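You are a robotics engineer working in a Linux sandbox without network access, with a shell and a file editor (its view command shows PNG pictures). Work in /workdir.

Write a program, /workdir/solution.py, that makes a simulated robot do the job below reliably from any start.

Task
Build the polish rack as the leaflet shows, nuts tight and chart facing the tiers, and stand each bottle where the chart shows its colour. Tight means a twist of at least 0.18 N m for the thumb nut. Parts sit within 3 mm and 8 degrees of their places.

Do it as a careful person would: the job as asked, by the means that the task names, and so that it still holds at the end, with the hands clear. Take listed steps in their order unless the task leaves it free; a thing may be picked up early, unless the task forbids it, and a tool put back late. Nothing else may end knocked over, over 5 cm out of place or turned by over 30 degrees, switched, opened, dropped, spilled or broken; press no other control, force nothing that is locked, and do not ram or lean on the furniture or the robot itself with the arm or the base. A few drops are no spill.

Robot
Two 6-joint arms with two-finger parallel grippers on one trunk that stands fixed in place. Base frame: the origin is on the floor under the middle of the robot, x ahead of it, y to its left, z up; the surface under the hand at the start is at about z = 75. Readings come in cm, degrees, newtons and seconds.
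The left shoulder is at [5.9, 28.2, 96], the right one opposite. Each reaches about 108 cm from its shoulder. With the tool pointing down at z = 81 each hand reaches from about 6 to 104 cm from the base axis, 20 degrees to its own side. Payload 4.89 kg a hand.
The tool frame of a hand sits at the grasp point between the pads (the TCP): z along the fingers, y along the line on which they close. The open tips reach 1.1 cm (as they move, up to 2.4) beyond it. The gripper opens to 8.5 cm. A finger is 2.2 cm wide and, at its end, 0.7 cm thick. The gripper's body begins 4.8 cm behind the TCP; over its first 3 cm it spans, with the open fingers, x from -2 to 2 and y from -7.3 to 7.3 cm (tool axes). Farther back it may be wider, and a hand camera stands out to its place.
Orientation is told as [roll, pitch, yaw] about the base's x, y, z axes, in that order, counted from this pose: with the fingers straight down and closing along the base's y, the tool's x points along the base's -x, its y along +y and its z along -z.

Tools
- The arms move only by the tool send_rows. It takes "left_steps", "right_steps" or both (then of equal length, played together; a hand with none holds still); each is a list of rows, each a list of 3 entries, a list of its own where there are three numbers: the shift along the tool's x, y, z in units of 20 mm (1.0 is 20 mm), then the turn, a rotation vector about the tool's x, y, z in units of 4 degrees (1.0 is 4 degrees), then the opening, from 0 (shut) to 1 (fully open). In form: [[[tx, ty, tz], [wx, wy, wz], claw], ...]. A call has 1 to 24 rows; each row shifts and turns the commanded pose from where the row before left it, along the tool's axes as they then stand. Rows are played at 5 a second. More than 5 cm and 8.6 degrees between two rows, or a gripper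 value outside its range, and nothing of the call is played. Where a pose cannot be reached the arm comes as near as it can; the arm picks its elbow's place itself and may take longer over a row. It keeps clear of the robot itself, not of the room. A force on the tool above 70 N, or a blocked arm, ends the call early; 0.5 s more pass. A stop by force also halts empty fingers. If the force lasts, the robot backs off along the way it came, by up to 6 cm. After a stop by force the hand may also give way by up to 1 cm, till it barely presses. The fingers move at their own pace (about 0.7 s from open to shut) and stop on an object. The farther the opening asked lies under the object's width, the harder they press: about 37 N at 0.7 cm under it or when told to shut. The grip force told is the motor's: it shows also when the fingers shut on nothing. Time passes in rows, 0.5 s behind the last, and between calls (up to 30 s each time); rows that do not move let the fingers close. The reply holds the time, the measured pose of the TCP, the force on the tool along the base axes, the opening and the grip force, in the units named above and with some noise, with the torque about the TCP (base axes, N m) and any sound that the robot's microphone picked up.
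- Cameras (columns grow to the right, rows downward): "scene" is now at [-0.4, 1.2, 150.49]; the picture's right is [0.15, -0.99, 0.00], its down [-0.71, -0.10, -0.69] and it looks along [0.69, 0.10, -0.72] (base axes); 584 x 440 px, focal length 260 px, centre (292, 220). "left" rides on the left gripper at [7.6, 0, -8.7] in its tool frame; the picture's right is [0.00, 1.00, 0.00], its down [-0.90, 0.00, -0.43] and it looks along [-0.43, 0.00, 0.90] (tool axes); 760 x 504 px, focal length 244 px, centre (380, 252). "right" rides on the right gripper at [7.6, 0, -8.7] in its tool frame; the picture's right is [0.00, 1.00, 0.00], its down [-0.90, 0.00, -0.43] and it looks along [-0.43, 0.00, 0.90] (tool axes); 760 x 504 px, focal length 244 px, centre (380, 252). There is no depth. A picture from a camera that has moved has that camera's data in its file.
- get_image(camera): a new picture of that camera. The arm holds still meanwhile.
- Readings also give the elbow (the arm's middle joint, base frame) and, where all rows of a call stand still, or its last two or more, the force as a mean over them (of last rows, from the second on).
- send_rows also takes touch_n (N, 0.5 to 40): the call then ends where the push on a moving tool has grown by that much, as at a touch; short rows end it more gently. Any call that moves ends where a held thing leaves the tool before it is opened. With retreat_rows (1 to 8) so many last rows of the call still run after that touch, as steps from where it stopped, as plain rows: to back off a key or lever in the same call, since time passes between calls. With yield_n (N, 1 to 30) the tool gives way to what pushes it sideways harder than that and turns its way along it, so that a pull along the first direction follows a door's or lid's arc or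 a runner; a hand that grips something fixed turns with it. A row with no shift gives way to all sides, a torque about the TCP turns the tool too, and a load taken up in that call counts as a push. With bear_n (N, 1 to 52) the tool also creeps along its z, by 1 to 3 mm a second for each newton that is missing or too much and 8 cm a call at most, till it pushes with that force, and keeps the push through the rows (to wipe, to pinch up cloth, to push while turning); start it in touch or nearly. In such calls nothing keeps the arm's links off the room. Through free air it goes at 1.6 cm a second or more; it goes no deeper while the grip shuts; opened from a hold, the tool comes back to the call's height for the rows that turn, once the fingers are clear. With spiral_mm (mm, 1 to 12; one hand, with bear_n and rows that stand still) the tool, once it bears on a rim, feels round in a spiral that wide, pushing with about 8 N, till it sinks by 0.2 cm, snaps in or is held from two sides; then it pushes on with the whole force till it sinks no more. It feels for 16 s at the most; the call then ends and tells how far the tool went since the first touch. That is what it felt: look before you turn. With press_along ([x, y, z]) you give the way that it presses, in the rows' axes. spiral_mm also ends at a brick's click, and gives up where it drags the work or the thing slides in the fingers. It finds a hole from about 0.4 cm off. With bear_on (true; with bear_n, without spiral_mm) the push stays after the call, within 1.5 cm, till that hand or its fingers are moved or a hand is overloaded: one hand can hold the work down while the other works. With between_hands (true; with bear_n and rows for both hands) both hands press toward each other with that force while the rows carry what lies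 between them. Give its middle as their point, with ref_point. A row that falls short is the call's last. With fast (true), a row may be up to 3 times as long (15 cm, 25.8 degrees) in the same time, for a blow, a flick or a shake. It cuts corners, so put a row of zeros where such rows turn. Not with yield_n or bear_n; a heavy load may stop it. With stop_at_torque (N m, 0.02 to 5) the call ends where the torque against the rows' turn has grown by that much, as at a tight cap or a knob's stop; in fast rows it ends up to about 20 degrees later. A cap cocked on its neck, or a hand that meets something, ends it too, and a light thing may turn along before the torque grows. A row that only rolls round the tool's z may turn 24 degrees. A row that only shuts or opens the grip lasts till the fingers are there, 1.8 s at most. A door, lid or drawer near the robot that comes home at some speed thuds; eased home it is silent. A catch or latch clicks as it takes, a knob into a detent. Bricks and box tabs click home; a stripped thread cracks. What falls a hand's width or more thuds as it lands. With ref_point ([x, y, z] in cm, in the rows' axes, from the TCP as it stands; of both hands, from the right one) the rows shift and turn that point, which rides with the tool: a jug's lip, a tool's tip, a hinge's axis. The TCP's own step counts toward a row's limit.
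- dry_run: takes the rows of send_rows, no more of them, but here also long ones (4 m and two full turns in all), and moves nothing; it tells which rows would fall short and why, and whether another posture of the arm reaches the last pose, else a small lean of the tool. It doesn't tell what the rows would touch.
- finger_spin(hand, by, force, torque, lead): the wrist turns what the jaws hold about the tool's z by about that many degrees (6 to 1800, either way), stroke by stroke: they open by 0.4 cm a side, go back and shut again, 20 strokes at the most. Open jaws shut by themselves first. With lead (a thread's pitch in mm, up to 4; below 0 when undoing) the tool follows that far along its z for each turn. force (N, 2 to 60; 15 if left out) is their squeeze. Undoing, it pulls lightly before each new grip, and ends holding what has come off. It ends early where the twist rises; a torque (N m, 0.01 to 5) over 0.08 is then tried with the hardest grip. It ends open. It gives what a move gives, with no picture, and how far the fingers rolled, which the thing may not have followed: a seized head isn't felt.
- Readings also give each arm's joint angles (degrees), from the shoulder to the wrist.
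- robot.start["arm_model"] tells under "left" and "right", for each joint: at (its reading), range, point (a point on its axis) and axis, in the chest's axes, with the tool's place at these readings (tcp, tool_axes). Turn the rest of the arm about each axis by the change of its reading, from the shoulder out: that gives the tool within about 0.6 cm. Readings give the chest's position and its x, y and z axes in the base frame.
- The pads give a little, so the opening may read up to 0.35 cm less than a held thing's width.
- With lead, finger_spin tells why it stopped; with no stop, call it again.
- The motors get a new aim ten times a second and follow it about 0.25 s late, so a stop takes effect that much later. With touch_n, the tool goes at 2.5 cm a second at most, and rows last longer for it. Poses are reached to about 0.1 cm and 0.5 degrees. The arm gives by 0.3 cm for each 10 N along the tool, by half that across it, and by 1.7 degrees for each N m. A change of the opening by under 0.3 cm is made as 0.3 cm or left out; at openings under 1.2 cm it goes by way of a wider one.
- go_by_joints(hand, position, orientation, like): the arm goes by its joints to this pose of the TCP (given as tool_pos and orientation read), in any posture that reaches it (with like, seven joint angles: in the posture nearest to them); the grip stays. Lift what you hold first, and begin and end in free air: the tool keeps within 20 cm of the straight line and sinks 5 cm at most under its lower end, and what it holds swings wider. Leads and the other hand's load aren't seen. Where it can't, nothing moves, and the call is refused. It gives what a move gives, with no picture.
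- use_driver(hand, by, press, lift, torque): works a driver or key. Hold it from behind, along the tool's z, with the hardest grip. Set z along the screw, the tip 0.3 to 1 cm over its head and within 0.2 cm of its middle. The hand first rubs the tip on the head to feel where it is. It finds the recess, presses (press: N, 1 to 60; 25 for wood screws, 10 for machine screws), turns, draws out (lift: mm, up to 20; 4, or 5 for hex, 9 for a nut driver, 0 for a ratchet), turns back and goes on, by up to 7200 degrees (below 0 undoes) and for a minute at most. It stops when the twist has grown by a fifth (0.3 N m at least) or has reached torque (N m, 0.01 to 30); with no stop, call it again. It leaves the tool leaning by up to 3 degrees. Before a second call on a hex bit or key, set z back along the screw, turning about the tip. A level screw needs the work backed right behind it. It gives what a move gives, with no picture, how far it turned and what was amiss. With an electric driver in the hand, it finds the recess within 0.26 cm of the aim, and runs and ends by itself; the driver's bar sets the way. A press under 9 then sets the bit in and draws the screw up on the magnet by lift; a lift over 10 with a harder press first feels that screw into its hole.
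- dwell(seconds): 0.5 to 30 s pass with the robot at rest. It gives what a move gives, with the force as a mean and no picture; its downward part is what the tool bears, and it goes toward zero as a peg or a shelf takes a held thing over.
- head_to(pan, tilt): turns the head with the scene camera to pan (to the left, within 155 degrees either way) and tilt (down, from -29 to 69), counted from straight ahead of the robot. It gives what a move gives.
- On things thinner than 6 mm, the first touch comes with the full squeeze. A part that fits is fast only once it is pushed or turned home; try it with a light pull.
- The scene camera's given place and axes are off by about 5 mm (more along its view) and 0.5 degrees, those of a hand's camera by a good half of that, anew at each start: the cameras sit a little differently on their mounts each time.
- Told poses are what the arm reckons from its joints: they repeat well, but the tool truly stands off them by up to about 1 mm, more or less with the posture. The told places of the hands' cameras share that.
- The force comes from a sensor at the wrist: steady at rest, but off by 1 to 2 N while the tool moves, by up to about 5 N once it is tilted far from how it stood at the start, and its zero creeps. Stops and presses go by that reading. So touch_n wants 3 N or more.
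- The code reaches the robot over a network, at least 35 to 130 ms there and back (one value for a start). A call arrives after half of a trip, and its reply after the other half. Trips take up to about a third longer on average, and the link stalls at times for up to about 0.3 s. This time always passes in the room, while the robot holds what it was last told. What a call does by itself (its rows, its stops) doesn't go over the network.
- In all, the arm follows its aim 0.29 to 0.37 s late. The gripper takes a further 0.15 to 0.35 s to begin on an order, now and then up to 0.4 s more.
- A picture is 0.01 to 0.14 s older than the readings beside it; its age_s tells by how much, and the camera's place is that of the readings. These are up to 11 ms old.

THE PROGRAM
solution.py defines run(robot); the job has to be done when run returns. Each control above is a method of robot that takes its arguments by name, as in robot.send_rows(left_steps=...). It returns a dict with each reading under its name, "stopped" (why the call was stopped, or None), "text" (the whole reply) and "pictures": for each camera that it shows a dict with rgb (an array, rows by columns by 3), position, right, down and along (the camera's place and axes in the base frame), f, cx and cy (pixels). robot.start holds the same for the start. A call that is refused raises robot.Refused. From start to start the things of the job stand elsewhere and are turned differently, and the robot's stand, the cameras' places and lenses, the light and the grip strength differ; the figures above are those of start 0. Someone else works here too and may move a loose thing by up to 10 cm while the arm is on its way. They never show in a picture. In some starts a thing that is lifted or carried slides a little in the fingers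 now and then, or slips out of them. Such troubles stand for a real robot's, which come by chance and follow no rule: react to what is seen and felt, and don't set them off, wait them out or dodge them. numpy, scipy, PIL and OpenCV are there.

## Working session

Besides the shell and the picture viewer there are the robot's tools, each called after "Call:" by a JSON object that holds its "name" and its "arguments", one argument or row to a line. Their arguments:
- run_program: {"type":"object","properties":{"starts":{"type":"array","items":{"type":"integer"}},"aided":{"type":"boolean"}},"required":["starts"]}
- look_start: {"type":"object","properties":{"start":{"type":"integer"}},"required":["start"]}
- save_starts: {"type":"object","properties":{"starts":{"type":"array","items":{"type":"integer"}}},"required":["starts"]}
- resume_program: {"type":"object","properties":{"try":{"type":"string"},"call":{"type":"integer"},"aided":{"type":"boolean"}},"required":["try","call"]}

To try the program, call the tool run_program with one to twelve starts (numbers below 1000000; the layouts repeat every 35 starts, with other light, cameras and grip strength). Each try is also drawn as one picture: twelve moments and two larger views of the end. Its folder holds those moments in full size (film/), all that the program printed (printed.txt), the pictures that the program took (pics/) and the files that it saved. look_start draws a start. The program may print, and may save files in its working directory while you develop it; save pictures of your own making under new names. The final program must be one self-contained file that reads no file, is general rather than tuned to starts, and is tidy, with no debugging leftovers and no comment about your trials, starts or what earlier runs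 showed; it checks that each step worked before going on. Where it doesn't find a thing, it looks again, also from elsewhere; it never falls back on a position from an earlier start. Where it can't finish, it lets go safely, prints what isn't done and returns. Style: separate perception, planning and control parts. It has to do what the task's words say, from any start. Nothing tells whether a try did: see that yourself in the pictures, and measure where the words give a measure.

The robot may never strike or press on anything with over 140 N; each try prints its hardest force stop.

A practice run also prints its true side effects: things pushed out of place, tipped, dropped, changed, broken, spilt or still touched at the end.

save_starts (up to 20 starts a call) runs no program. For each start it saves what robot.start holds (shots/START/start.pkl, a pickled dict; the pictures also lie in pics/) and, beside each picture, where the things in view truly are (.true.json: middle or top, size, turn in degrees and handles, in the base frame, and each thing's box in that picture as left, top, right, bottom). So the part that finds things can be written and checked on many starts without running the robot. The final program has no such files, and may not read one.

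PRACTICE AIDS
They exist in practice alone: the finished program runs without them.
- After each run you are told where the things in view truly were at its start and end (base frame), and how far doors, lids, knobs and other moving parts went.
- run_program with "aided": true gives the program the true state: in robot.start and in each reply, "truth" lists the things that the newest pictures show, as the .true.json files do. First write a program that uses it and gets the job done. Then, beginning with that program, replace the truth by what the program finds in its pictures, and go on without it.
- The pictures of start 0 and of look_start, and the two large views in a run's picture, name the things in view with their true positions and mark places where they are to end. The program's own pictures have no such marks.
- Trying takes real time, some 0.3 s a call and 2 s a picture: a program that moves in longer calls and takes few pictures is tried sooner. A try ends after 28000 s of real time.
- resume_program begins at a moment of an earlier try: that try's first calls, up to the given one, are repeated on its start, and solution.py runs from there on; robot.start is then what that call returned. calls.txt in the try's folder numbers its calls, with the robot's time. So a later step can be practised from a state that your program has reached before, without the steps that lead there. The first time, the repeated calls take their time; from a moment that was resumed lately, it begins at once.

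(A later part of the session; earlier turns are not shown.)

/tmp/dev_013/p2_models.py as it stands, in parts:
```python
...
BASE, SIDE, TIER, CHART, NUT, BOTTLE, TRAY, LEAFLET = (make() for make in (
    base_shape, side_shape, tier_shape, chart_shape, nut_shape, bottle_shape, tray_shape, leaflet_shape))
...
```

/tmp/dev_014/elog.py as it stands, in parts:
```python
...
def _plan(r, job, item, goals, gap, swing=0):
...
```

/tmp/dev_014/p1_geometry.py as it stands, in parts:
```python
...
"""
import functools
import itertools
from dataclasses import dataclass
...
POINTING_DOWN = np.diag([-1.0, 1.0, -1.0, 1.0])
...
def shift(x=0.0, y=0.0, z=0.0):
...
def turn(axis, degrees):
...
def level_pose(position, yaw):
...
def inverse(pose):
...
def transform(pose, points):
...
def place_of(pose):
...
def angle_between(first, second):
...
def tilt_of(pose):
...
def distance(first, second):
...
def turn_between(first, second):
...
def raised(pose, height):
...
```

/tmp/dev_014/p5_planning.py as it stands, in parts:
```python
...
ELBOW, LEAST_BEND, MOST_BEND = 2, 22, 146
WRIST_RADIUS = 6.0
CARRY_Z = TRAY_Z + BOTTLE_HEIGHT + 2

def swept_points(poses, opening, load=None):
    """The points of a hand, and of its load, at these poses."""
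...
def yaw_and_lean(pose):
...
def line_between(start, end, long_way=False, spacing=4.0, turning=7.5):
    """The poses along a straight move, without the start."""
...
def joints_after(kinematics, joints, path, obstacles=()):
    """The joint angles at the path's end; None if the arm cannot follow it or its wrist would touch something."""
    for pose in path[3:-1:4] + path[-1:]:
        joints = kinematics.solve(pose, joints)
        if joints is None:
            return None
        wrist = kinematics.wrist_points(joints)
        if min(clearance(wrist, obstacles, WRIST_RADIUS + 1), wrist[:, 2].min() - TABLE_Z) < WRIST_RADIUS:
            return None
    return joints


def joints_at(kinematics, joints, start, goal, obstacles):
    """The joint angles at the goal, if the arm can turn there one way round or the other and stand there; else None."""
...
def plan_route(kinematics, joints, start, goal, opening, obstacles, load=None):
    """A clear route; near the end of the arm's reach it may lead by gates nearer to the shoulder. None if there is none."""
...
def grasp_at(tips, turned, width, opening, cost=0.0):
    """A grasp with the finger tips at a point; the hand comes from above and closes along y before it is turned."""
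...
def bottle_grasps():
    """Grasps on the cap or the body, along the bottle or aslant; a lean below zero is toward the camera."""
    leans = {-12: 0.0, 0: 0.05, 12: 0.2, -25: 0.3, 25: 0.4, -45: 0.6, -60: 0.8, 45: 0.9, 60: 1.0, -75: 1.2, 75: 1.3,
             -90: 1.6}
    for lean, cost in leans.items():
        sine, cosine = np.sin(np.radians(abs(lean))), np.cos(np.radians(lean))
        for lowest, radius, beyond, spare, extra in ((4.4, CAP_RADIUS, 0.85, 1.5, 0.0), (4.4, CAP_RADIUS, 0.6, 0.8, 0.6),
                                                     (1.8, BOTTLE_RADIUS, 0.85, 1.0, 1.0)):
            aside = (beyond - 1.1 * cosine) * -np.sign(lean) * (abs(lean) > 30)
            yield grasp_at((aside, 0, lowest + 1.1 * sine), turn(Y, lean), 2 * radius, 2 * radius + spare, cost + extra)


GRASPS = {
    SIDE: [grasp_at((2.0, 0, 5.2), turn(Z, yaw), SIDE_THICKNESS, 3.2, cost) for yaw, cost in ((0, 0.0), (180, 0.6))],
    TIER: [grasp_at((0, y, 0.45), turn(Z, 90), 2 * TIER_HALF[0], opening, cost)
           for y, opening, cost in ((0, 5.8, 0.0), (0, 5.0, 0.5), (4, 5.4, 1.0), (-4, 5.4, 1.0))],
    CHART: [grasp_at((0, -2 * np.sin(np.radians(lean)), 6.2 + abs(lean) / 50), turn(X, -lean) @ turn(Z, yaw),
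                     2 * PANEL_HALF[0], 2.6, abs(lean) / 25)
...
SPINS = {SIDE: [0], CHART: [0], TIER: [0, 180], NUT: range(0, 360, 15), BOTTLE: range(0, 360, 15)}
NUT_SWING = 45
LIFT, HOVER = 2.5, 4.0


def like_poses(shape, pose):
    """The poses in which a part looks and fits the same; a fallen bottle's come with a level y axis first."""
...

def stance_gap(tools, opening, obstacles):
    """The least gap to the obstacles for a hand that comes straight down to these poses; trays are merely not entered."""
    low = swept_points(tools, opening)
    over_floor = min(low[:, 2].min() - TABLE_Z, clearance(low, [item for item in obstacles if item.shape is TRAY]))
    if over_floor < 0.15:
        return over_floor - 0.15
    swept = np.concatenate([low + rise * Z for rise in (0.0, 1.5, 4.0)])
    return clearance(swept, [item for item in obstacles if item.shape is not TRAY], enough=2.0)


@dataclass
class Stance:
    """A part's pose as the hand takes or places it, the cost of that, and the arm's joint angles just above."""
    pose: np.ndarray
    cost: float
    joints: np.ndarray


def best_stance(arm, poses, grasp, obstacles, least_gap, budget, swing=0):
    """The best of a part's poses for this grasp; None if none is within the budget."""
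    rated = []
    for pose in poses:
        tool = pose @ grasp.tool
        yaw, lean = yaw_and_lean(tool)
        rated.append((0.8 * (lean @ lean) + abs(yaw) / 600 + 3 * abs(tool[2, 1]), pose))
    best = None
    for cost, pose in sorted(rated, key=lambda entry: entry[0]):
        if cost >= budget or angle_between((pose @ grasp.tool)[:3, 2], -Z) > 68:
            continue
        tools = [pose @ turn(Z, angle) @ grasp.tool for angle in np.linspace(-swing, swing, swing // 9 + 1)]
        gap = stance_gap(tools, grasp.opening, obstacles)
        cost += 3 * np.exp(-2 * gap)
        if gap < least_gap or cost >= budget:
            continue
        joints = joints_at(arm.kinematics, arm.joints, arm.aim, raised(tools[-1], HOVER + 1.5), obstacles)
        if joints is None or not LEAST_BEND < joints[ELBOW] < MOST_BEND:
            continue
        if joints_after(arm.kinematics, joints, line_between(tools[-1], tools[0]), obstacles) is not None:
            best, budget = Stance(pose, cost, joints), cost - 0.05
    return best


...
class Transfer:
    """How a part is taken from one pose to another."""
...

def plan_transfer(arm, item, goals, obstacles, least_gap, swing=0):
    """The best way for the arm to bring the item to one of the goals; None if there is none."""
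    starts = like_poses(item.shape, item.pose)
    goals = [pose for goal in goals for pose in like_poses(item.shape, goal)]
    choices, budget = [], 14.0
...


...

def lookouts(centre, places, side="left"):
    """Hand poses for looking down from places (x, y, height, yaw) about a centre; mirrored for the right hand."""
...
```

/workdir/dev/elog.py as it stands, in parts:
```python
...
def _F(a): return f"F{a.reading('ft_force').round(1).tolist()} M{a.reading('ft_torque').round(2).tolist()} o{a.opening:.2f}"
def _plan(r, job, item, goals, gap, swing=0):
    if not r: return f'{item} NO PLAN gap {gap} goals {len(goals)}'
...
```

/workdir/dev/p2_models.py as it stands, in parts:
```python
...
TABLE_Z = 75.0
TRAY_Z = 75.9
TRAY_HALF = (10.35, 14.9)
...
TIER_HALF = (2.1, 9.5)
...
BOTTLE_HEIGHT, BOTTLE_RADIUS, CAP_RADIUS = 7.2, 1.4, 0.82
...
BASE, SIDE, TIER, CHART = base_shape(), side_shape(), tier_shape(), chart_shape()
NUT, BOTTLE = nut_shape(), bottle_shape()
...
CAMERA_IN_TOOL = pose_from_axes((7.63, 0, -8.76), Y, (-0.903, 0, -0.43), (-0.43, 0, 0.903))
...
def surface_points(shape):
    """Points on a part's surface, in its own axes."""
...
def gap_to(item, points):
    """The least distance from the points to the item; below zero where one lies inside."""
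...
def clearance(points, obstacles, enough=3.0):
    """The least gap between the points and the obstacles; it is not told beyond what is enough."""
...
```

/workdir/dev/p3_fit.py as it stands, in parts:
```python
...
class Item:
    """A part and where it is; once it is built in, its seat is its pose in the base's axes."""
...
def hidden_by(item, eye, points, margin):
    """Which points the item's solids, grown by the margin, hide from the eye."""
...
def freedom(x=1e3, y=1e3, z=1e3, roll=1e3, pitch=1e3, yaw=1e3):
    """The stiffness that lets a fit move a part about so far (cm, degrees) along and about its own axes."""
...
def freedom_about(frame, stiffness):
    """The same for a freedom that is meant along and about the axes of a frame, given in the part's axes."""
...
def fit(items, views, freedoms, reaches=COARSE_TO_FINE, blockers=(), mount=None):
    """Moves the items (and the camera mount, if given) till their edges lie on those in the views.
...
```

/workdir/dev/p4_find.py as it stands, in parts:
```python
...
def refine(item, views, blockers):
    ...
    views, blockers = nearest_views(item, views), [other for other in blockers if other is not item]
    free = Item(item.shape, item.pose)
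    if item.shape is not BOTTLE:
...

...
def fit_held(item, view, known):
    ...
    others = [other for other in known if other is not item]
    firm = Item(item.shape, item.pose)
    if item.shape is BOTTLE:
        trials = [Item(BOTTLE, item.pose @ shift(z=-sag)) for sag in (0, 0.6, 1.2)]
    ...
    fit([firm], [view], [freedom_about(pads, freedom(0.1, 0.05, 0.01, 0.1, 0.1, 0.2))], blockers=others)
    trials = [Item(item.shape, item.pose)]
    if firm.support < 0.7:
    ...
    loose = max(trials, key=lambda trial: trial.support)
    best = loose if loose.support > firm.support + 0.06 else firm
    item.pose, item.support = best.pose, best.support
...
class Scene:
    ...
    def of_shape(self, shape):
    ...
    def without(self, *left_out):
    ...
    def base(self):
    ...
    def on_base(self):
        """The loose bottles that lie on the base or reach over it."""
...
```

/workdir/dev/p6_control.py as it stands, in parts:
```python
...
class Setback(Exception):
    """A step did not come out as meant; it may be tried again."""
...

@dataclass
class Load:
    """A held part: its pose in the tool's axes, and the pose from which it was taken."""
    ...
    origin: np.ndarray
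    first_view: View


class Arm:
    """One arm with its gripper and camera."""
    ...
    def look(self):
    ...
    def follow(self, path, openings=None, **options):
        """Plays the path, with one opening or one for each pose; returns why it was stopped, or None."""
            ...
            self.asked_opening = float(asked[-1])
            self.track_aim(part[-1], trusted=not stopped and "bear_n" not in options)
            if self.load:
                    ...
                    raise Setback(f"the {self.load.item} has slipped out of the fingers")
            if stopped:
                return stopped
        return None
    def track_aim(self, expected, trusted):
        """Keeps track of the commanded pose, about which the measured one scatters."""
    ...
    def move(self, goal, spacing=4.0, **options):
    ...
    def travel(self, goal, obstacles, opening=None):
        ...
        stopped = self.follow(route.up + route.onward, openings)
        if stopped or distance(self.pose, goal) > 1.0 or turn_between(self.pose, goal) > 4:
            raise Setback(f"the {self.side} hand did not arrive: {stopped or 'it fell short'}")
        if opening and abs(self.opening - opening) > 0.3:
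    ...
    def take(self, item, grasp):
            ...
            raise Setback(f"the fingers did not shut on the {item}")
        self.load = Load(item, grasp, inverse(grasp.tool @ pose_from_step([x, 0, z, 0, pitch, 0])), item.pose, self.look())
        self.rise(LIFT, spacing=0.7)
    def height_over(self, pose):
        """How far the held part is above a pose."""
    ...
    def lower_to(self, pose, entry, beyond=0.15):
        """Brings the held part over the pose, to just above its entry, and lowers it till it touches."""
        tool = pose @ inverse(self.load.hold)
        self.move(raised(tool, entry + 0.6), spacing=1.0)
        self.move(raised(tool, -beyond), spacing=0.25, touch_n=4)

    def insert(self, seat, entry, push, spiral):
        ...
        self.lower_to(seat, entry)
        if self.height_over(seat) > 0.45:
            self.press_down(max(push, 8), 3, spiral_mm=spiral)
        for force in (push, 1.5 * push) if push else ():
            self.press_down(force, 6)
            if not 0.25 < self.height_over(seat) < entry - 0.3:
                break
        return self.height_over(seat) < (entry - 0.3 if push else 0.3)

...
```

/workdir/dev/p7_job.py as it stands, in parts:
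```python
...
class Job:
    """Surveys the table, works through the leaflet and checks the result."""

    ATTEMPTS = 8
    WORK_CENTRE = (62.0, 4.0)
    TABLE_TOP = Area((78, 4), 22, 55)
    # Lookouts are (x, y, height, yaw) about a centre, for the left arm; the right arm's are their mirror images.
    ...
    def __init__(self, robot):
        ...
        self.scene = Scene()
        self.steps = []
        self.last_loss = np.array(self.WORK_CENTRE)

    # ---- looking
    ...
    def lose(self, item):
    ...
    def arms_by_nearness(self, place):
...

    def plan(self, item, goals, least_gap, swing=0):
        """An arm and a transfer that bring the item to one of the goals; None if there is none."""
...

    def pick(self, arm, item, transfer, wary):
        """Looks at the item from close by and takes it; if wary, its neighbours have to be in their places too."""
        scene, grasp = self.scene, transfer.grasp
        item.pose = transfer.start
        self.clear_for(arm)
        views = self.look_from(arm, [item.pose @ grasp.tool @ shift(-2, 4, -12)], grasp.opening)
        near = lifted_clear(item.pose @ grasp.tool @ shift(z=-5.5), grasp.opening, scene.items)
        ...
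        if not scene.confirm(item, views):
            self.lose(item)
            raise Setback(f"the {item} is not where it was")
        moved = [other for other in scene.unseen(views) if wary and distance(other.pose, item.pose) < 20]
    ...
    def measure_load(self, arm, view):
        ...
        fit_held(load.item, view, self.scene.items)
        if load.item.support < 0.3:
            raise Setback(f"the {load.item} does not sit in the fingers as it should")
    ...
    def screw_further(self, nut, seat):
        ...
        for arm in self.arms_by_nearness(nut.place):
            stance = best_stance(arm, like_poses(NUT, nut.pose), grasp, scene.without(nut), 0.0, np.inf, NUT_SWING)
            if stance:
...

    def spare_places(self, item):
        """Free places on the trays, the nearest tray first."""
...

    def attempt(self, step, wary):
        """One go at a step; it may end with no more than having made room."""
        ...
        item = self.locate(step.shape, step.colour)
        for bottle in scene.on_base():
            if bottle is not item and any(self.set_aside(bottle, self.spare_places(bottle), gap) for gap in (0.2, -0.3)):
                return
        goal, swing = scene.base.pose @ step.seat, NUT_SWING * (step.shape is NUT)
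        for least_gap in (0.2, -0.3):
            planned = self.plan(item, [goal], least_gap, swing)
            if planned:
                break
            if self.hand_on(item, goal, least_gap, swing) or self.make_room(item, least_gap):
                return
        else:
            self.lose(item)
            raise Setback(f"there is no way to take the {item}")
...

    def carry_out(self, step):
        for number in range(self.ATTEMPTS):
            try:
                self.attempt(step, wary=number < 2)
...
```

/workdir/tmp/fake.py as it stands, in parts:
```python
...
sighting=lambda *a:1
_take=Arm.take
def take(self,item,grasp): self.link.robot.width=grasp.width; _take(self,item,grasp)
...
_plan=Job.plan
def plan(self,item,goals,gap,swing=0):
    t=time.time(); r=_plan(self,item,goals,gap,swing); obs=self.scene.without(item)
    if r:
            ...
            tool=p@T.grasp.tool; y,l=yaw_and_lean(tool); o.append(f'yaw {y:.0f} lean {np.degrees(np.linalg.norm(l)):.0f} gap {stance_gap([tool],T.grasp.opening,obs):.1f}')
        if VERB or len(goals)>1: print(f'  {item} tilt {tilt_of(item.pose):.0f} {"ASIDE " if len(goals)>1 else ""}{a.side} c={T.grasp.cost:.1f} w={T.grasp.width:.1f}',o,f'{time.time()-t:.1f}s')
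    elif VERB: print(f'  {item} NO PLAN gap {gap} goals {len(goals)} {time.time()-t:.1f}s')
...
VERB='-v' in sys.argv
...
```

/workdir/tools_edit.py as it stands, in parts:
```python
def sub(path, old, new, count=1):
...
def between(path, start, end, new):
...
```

```bash
cd /workdir; cat > /tmp/ed12.py <<'E'
exec(open('/workdir/tools_edit.py').read())
# ---- held fit
between('p4_find.py','''    firm = Item(item.shape, item.pose)
    if item.shape is BOTTLE:''','''    trials = [Item(item.shape, item.pose)]''','''    play, proof = (0.02, 0.18) if item.shape is BOTTLE else (0.1, 0.06)
    firm = Item(item.shape, item.pose)
    fit([firm], [view], [freedom_about(pads, freedom(play, play / 2, 0.01, 0.1, 0.1, 0.2))], blockers=others)
''')
sub('p4_find.py','firm.support + 0.06 else','firm.support + proof else')
sub('p6_control.py','    first_view: View\n','')
sub('p6_control.py',', item.pose, self.look())',', item.pose)')
sub('p6_control.py','''        self.move(raised(tool, entry + 0.6), spacing=1.0)
        self.move(raised(tool, -beyond), spacing=0.25, touch_n=4)''','''        self.move(raised(tool, entry + 1.4), spacing=1.0)
        self.follow([*line_between(self.aim, raised(tool, entry + 0.4), spacing=0.5),
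                     *line_between(raised(tool, entry + 0.4), raised(tool, -beyond), spacing=0.25)], touch_n=4)''')
sub('p6_control.py','Brings the held part over the pose, to just above its entry, and lowers it till it touches.','Brings the held part over the pose, above its entry, and lowers it till it touches.')
sub('p6_control.py','''        if self.height_over(seat) > 0.45:
            self.press''','''        if self.height_over(seat) > entry - 0.5:
            self.press''')
sub('p6_control.py','''            if not 0.25 < self.height_over(seat) < entry - 0.3:
                break
        return self.height_over(seat) < (entry - 0.3 if push else 0.3)''','''            if not 0.25 < self.height_over(seat) < entry - 0.5:
                break
        return self.height_over(seat) < entry - 0.5''')
sub('p6_control.py','''            self.track_aim(part[-1], trusted''','''            if not stopped and not options and (distance(self.pose, part[-1]) > 0.8 or turn_between(self.pose, part[-1]) > 4):
                stopped = "it fell short"
            self.track_aim(part[-1], trusted''')
sub('p6_control.py','''        if stopped or distance(self.pose, goal) > 1.0 or turn_between(self.pose, goal) > 4:
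            raise Setback(f"the {self.side} hand did not arrive: {stopped or 'it fell short'}")''','''        if stopped:
            raise Setback(f"the {self.side} hand did not arrive: {stopped}")''')
# ---- planning
sub('p5_planning.py','''        if min(clearance(wrist, obstacles, WRIST_RADIUS + 1), wrist[:, 2].min() - TABLE_Z) < WRIST_RADIUS:
''','''        gaps = clearance(wrist, obstacles, WRIST_RADIUS + 1), wrist[:, 2].min() - TABLE_Z, wrist[3:, 0].min() - CHEST_X
        if min(gaps) < WRIST_RADIUS:
''')
sub('p5_planning.py','WRIST_RADIUS = 6.0\n','WRIST_RADIUS, CHEST_X = 6.0, 19.0\n')
between('p5_planning.py','def stance_gap(','@dataclass\nclass Stance','''def stance_gap(tools, opening, obstacles):
    """The least gap to the obstacles for a hand that comes straight down to these poses; trays are merely not entered."""
    low = swept_points(tools, opening)
    over_floor = min(low[:, 2].min() - TABLE_Z, clearance(low, [item for item in obstacles if item.shape is TRAY]))
    swept = np.concatenate([low + rise * Z for rise in (0.0, 1.5, 3.0, 5.0)])
    gap = clearance(swept, [item for item in obstacles if item.shape is not TRAY], enough=2.0)
    return gap if over_floor > 0.15 else min(gap, 2 * over_floor - 0.3)


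def hidden_share(item, tool, obstacles):
    """How much of the item the obstacles hide from a hand that hovers over this pose."""
    eye, core = place_of(raised(tool, HOVER) @ CAMERA_IN_TOOL), transform(item.pose, item.shape.core)
    core = np.concatenate([core, core + HOVER * Z])
    tall = [other for other in obstacles if other.shape in (SIDE, CHART, LEAFLET)]
    return np.any([np.zeros(len(core), bool), *(hidden_by(other, eye, core, 0.3) for other in tall)], axis=0).mean()


''')
between('p5_planning.py','def best_stance(','@dataclass\nclass Transfer','''@dataclass(frozen=True)
class Limits:
    """What a transfer has to keep to: the hand's gap to other things, and its lean and swing where it sets down."""
    gap: float = 0.2
    lean: float = 68.0
    swing: int = 0


def best_stance(arm, shape, poses, grasp, obstacles, limits, budget=np.inf):
    """The best of a part's poses for this grasp; None if none is within the budget."""
    rated = []
    for pose in poses:
        tool = pose @ grasp.tool
        yaw, lean = yaw_and_lean(tool)
        if np.degrees(np.linalg.norm(lean)) < limits.lean:
            rated.append((0.8 * (lean @ lean) + abs(yaw) / 600 + 3 * abs(tool[2, 1]), pose))
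    best = None
    for cost, pose in sorted(rated, key=lambda entry: entry[0]):
        if cost >= budget:
            break
        angles = np.linspace(-limits.swing, limits.swing, limits.swing // 9 + 1)
        tools = [pose @ turn(Z, angle) @ grasp.tool for angle in angles]
        gap = stance_gap(tools, grasp.opening, obstacles)
        cost += 3 * np.exp(-2 * gap)
        if gap < limits.gap or cost >= budget:
            continue
        cost += 4 * hidden_share(Item(shape, pose), tools[-1], obstacles)
        joints = joints_at(arm.kinematics, arm.joints, arm.aim, raised(tools[-1], HOVER + 1.5), obstacles)
        if cost >= budget or joints is None or not LEAST_BEND < joints[ELBOW] < MOST_BEND:
            continue
        if joints_after(arm.kinematics, joints, line_between(tools[-1], tools[0]), obstacles) is not None:
            best, budget = Stance(pose, cost, joints), cost - 0.05
    return best


''')
between('p5_planning.py','def plan_transfer(','def lookouts(','''def plan_transfer(arm, item, goals, obstacles, limits, tried=()):
    """The best way for the arm to bring the item to one of the goals; None if there is none.

    A grasp counts as worse for each time that it has been tried in vain.
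    """
    shape, choices, budget = item.shape, [], 14.0
    starts, goals = like_poses(shape, item.pose), [pose for goal in goals for pose in like_poses(shape, goal)]
    for grasp in sorted(GRASPS[shape], key=lambda grasp: grasp.cost):
        cost = grasp.cost + 0.4 * tried.count(grasp) ** 2
        if all(angle_between((goal @ grasp.tool)[:3, 2], -Z) > limits.lean for goal in goals):
            continue
        taking = best_stance(arm, shape, starts, grasp, obstacles, Limits(limits.gap), budget - cost)
        placing = taking and best_stance(arm, shape, goals, grasp, obstacles, limits, budget - cost - taking.cost)
        if placing:
            choices.append((cost + taking.cost + placing.cost, grasp, taking, placing))
            budget = min(budget, choices[-1][0] + 0.5)
    for _, grasp, taking, placing in sorted(choices, key=lambda choice: choice[0])[:3]:
        lifted, hovering = raised(taking.pose, LIFT), raised(placing.pose @ turn(Z, limits.swing), HOVER + 0.5)
        load = transform(inverse(grasp.tool), surface_points(shape))
        if plan_route(arm.kinematics, taking.joints, lifted @ grasp.tool, hovering @ grasp.tool, grasp.width, obstacles, load):
            return Transfer(grasp, taking.pose, placing.pose)
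    return None


def free_spots(shape, rest, tray, obstacles):
    """A few poses on a tray in which a part, resting so, is farthest from other things."""
    solid = [item for item in obstacles if item.shape is not TRAY]
    points = transform(rest, surface_points(shape)[::3])
    is_round = shape in (NUT, BOTTLE) and abs(rest[2, 2]) > 0.9
    border = 1.5 if shape in (TIER, CHART) else -1.0 if is_round else -3.0
    spots = []
    for x, y in itertools.product(*(np.arange(2.5 - half, half - 2.4, 1.5) for half in TRAY_HALF)):
        for yaw in (0,) if is_round else (0, 90, 180, 270):
            pose = tray.pose @ level_pose((x, y, 0), yaw)
            if (np.abs(transform(level_pose((x, y, 0), yaw), points)[:, :2]) < np.add(TRAY_HALF, border)).all():
                spots.append((clearance(transform(pose, points), solid, enough=6.0), pose @ rest))
    chosen = []
    for room, spot in sorted(spots, key=lambda entry: -entry[0] + 0.02 * distance(entry[1], shift(62, 0, TRAY_Z))):
        if room > 1.2 and all(distance(spot, other) > 5 or turn_between(spot, other) > 45 for other in chosen):
            chosen.append(spot)
    return chosen[:4 if is_round else 8]


''')
sub('p5_planning.py','''             -90: 1.6}''','''             -90: 1.4, 90: 1.5}''')
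sub('p5_planning.py','''    TIER: [grasp_at((0, y, 0.45), turn(Z, 90), 2 * TIER_HALF[0], opening, cost)
           for y, opening, cost in ((0, 5.8, 0.0), (0, 5.0, 0.5), (4, 5.4, 1.0), (-4, 5.4, 1.0))],''',
'''    TIER: [grasp_at((0, y, z), turn(Z, 90), 2 * TIER_HALF[0], opening, abs(y) / 4 + 2 * (z - 0.45) + 0.6 * (5.8 - opening))
           for y in (0, 2.3, -2.3, 4.6, -4.6) for z in (0.45, 0.9) for opening in (5.8, 5.0)],''')
sub('p5_planning.py','''NUT_SWING = 45
''','''NUT_SWING = 45
UPRIGHT, LYING = np.eye(4), shift(z=BOTTLE_RADIUS) @ turn(Y, 90) @ shift(z=-BOTTLE_HEIGHT / 2)
''')
# ---- job
between('p7_job.py','    def plan(self','    def pick(','''    def plan(self, item, goals, limits):
        """An arm and a transfer that bring the item to one of the goals; None if there is none."""
        for arm in self.arms_by_nearness(item.middle):
            transfer = plan_transfer(arm, item, goals, self.scene.without(item), limits, self.tried)
            if transfer:
                return arm, transfer
        return None

''')
sub('p7_job.py','''        item.pose = transfer.start
''','''        item.pose = transfer.start
        self.tried.append(grasp)
''')
sub('p7_job.py','''        self.steps = []
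''','''        self.steps = []
        self.tried = []
''')
sub('p7_job.py','best_stance(arm, like_poses(NUT, nut.pose), grasp, scene.without(nut), 0.0, np.inf, NUT_SWING)','best_stance(arm, NUT, like_poses(NUT, nut.pose), grasp, scene.without(nut), Limits(swing=NUT_SWING))')
between('p7_job.py','    def spare_places(','    def attempt(','''    def spare_places(self, item, rest=UPRIGHT):
        """Free places on the trays, the nearest tray first."""
        trays = sorted(self.scene.of_shape(TRAY), key=lambda tray: distance(tray.pose, item.pose))
        others = self.scene.without(item)
        return [spot for tray in trays if item.shape is not SIDE for spot in free_spots(item.shape, rest, tray, others)]

    def set_aside(self, item, spots, gap):
        """Puts the item on one of the spots; returns whether there is a way to do so."""
        planned = self.plan(item, spots, Limits(gap))
        if planned:
            arm, transfer = planned
            self.pick(arm, item, transfer, wary=False)
            self.put_down(arm, transfer.goal)
            self.tried.clear()
        return bool(planned)

    def hand_on(self, item, spots, goals, limits):
        """Puts the item on a spot from which it can be brought to one of the goals; returns whether there is a way."""
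        obstacles, onward = self.scene.without(item), dataclasses.replace(limits, gap=0.4)
        if not self.plan(item, spots, Limits(limits.gap)):
            return False
        return any(self.set_aside(item, [spot], limits.gap) for spot in spots
                   if any(plan_transfer(arm, Item(item.shape, spot), goals, obstacles, onward) for arm in self.arms))

    def move_away(self, bottle, gap):
        """Stands a bottle on a free spot, or at least lays it there; returns whether there is a way to do so."""
        spots = self.spare_places(bottle)
        return (self.set_aside(bottle, [spot for spot in spots if distance(spot, bottle.pose) > 4], gap)
                or tilt_of(bottle.pose) > 30 and self.hand_on(bottle, self.spare_places(bottle, LYING), spots, Limits(gap)))

    def make_room(self, item, gap):
        """Moves a bottle that crowds the item; returns whether there is one that can be moved."""
        gaps = {other: gap_to(other, item.points) for other in self.scene.without(item)
                if other.shape is BOTTLE and other.seat is None}
        return any(self.move_away(bottle, gap) for bottle in sorted(gaps, key=gaps.get) if gaps[bottle] < 5)

    def prepare(self, item, goal, limits):
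        """Does something toward an item that cannot be brought to its goal as it lies; returns whether there is a way."""
        spots = self.spare_places(item)
        if self.hand_on(item, spots, [goal], limits):
            return True
        if item.shape is BOTTLE and tilt_of(item.pose) > 30:
            if self.hand_on(item, self.spare_places(item, LYING), spots, Limits(limits.gap)):
                return True
        return self.make_room(item, limits.gap)

''')
between('p7_job.py','''        for bottle in scene.on_base():''','''        else:
            self.lose(item)''','''        for bottle in scene.on_base():
            if any(self.move_away(bottle, gap) for gap in self.GAPS):
                return
        goal = scene.base.pose @ step.seat
        for gap in self.GAPS:
            limits = Limits(gap, lean=40 if step.shape is CHART else 30, swing=NUT_SWING * (step.shape is NUT))
            planned = self.plan(item, [goal], limits)
            if planned:
                break
            if self.prepare(item, goal, limits):
                return
''')
sub('p7_job.py','''    ATTEMPTS = 8
''','''    ATTEMPTS = 8
    GAPS = (0.2, -0.3)
''')
sub('p7_job.py','''    def carry_out(self, step):
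''','''    def carry_out(self, step):
        self.tried.clear()
''')
sub('p7_job.py','if load.item.support < 0.3:','if load.item.support < 0.25:')
sub('p1_geometry.py','import functools\n','import dataclasses\nimport functools\n')
s=open('/workdir/dev/elog.py').read().replace('def _plan(r, job, item, goals, gap, swing=0):','def _plan(r, job, item, goals, gap):'); open('/workdir/dev/elog.py','w').write(s)
s=open('/workdir/tmp/fake.py').read().replace('def plan(self,item,goals,gap,swing=0):','def plan(self,item,goals,gap):').replace('_plan(self,item,goals,gap,swing)','_plan(self,item,goals,gap)')
s=s.replace("if VERB or len(goals)>1:","if VERB or gap.gap<0:").replace("_take=Arm.take","""_pd=Job.put_down
def put_down(self,arm,pose):
    l=arm.load; print(f'  {arm.side[0]}:{l.item} {tilt_of(l.origin):.0f}>{tilt_of(pose):.0f}@{pose[0,3]:.0f},{pose[1,3]:.0f} l{tilt_of(pose@l.grasp.tool@POINTING_DOWN):.0f}'); _pd(self,arm,pose)
Job.put_down=put_down
_take=Arm.take""")
open('/workdir/tmp/fake.py','w').write(s)
E
python3 /tmp/ed12.py; tmp/fk.sh $(seq 0 34)
```

```text
L0 |OK | 749s 15s
L2 | r:nut 0>0@59,-12 l0 | TRAVEL pick ([63.0, 0.5, 91.1], 0, [-0.0, -12.0, 0.0]) ([43.7, -12.1, 82.8], -18, [-10.0, -29.0, 0.0]) [28.0, 31.0, 89.0, 130.0, 96.0, 27.0] None |Stopped: x. | 720s 22s
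L4 | r:nut 0>0@61,-21 l0 |OK | 768s 19s
L6 | r:nut 0>0@63,-28 l0 |OK | 760s 18s
L8 | r:nut 0>0@67,19 l0 |OK | 766s 23s
L10 | r:purple 46>0@58,-26 l45 |OK | 775s 20s
L12 | TRAVEL pick ([72.2, 10.0, 97.5], 0, [0.0, -12.0, 0.0]) ([43.4, -13.3, 82.6], -6, [-3.0, -32.0, 0.0]) [31.0, 46.0, 53.0, 109.0, 96.0, 30.0] None |Stopped: x. | 602s 10s
L14 | r:yellow 47>0@64,-8 l45 |OK | 762s 18s
L16 |OK | 745s 16s
L18 |OK | 751s 16s
L20 | r:purple 92>0@57,-21 l60 |OK | 763s 21s
L22 | r:nut 0>0@60,-21 l0 | TRAVEL pick ([65.9, 8.7, 97.5], 97, [12.0, 1.0, -0.0]) ([43.7, -20.5, 82.8], 180, [-0.0, -30.0, 0.0]) [27.0, 38.0, 65.0, 107.0, 79.0, -70.0] None |Stopped: x. | 622s 17s
L24 |OK | 747s 16s
L26 | TRAVEL pick ([53.4, 51.3, 109.0], 0, [0.0, 0.0, -0.0]) ([40.9, -29.9, 82.7], 171, [-5.0, -32.0, 0.0]) [-27.0, -3.0, 101.0, 98.0, 90.0, -27.0] None |Stopped: x. | 692s 17s
L28 | r:yellow 0>0@65,-8 l0 | r:teal 53>90@64,-28 l0 | r:teal 90>0@58,-13 l60 |OK | 804s 37s
L30 |OK | 745s 17s
L32 | l:black 93>0@65,-38 l60 | r:teal 61>0@68,-20 l60 |OK | 802s 29s
L34 | r:teal 44>90@62,-11 l15 | r:teal 90>0@58,-8 l45 |OK | 799s 30s
L1 | r:purple 76>0@54,-12 l45 | TRAVEL pick ([49.0, 51.8, 109.0], 0, [0.0, 0.0, -0.0]) ([39.1, -19.8, 82.6], -20, [-26.0, -25.0, 0.0]) [-31.0, -9.0, 106.0, 97.0, 90.0, -31.0] None |Stopped: x. | 653s 13s
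L3 | r:orange 78>0@49,16 l45 | tier tilt 0 left c=1.5 w=4.2 [y7 l0 g0.1, y1 l0 g2.0] 0.3s | r:purple 94>90@58,-33 l0 |OK | 822s 22s
L5 |OK | 759s 18s
L7 |OK | 748s 16s
L9 | r:purple 92>0@62,-32 l60 |OK | 775s 20s
L11 | TRAVEL pick ([52.7, 46.4, 109.0], 0, [-0.0, 0.0, 0.0]) ([39.1, -27.8, 83.0], -175, [18.0, -28.0, 0.0]) [-22.0, -5.0, 103.0, 97.0, 90.0, -22.0] None |Stopped: x. | 595s 11s
L13 | r:orange 90>0@59,-13 l45 |OK | 767s 18s
L15 |OK | 747s 17s
L17 | r:orange 79>0@57,-40 l25 |OK | 787s 18s
L19 |OK | 766s 17s
L21 | teal tilt 53 ASIDE right c=2.3 w=2.8 [y-147 l26 g-0.1, y4 l15 g2.0] 1.5s | teal tilt 53 right c=2.3 w=2.8 [y-147 l26 g-0.1, y-90 l15 g2.0] 1.3s | r:teal 53>90@67,-40 l15 | r:teal 90>0@54,-24 l60 |OK | 795s 36s
L23 |OK | 741s 16s
L25 | r:yellow 90>0@71,-20 l60 |OK | 782s 22s
L27 |OK | 751s 19s
L29 | r:teal 48>0@56,-12 l45 | r:yellow 49>0@57,-12 l45 | r:orange 93>90@58,-13 l0 | TRAVEL pick ([54.9, -13.5, 83.8], 0, [0.0, -0.0, 0.0]) ([47.1, -13.5, 82.8], 180, [0.0, -45.0, 0.0]) [17.0, 23.0, 111.0, 134.0, 90.0, 17.0] None |Stopped: x. | 775s 29s
L31 | TRAVEL pick ([51.3, 47.1, 109.0], 0, [-0.0, 0.0, 0.0]) ([39.5, -20.0, 82.7], -160, [11.0, -30.0, 0.0]) [-24.0, -7.0, 104.0, 97.0, 90.0, -24.0] None |Stopped: x. | 592s 13s
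L33 |OK | 743s 17s
```

```bash
cd /workdir && wc -l dev/p*.py && cat build.sh && ls runs tmp | head -120
```

```text
   120 dev/p1_geometry.py
   297 dev/p2_models.py
   292 dev/p3_fit.py
   563 dev/p4_find.py
   339 dev/p5_planning.py
   251 dev/p6_control.py
   460 dev/p7_job.py
  2322 total
#!/bin/bash
# usage: build.sh [extra dev files...]   (none: the final program)
cd /workdir
if [ $# -eq 0 ]; then cat dev/p[0-9]*.py > solution.py; else cat dev/p[0-9]*.py "$@" dev/tape.py > solution.py; fi
python3 -m py_compile solution.py && wc -l solution.py
runs:
003_start0
004_start1
005_start0
006_start0
007_start0
008_start0
009_start0
010_start0
011_start0
012_start1
012_start10
012_start11
012_start14
012_start17
012_start22
012_start29
012_start3
012_start31
012_start32
013_start0
013_start2
013_start4
013_start5
014_start1
014_start3
014_start32
014_start4

tmp:
a.png
a.txt
b.txt
fake.py
fk.sh
he0_left.npy
he0_right.npy
held.pkl
l1.png
l32.png
m.png
m1.py
m2.py
m3.py
mkscenes.py
scene0.pkl
scene1.pkl
scene10.pkl
scene11.pkl
scene12.pkl
scene13.pkl
scene14.pkl
scene15.pkl
scene16.pkl
scene17.pkl
scene18.pkl
scene19.pkl
scene2.pkl
scene20.pkl
scene21.pkl
scene22.pkl
scene23.pkl
scene24.pkl
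scene25.pkl
scene26.pkl
scene27.pkl
scene28.pkl
scene29.pkl
scene3.pkl
scene30.pkl
scene31.pkl
scene32.pkl
scene33.pkl
scene34.pkl
scene4.pkl
scene5.pkl
scene6.pkl
scene7.pkl
scene8.pkl
scene9.pkl
t1.py
t2.py
t3.py
t4.py
t5.py
t6.py
t7.py
t8.py
tones.pkl
u1.py
u10.py
u2.py
u3.py
u4.py
u5.py
u6.py
u7.py
u8.py
u9.py
v1.py
v2.py
v3.py
v4.py
v5.py
v6.py
v7.py
v8.py
v9.py
```

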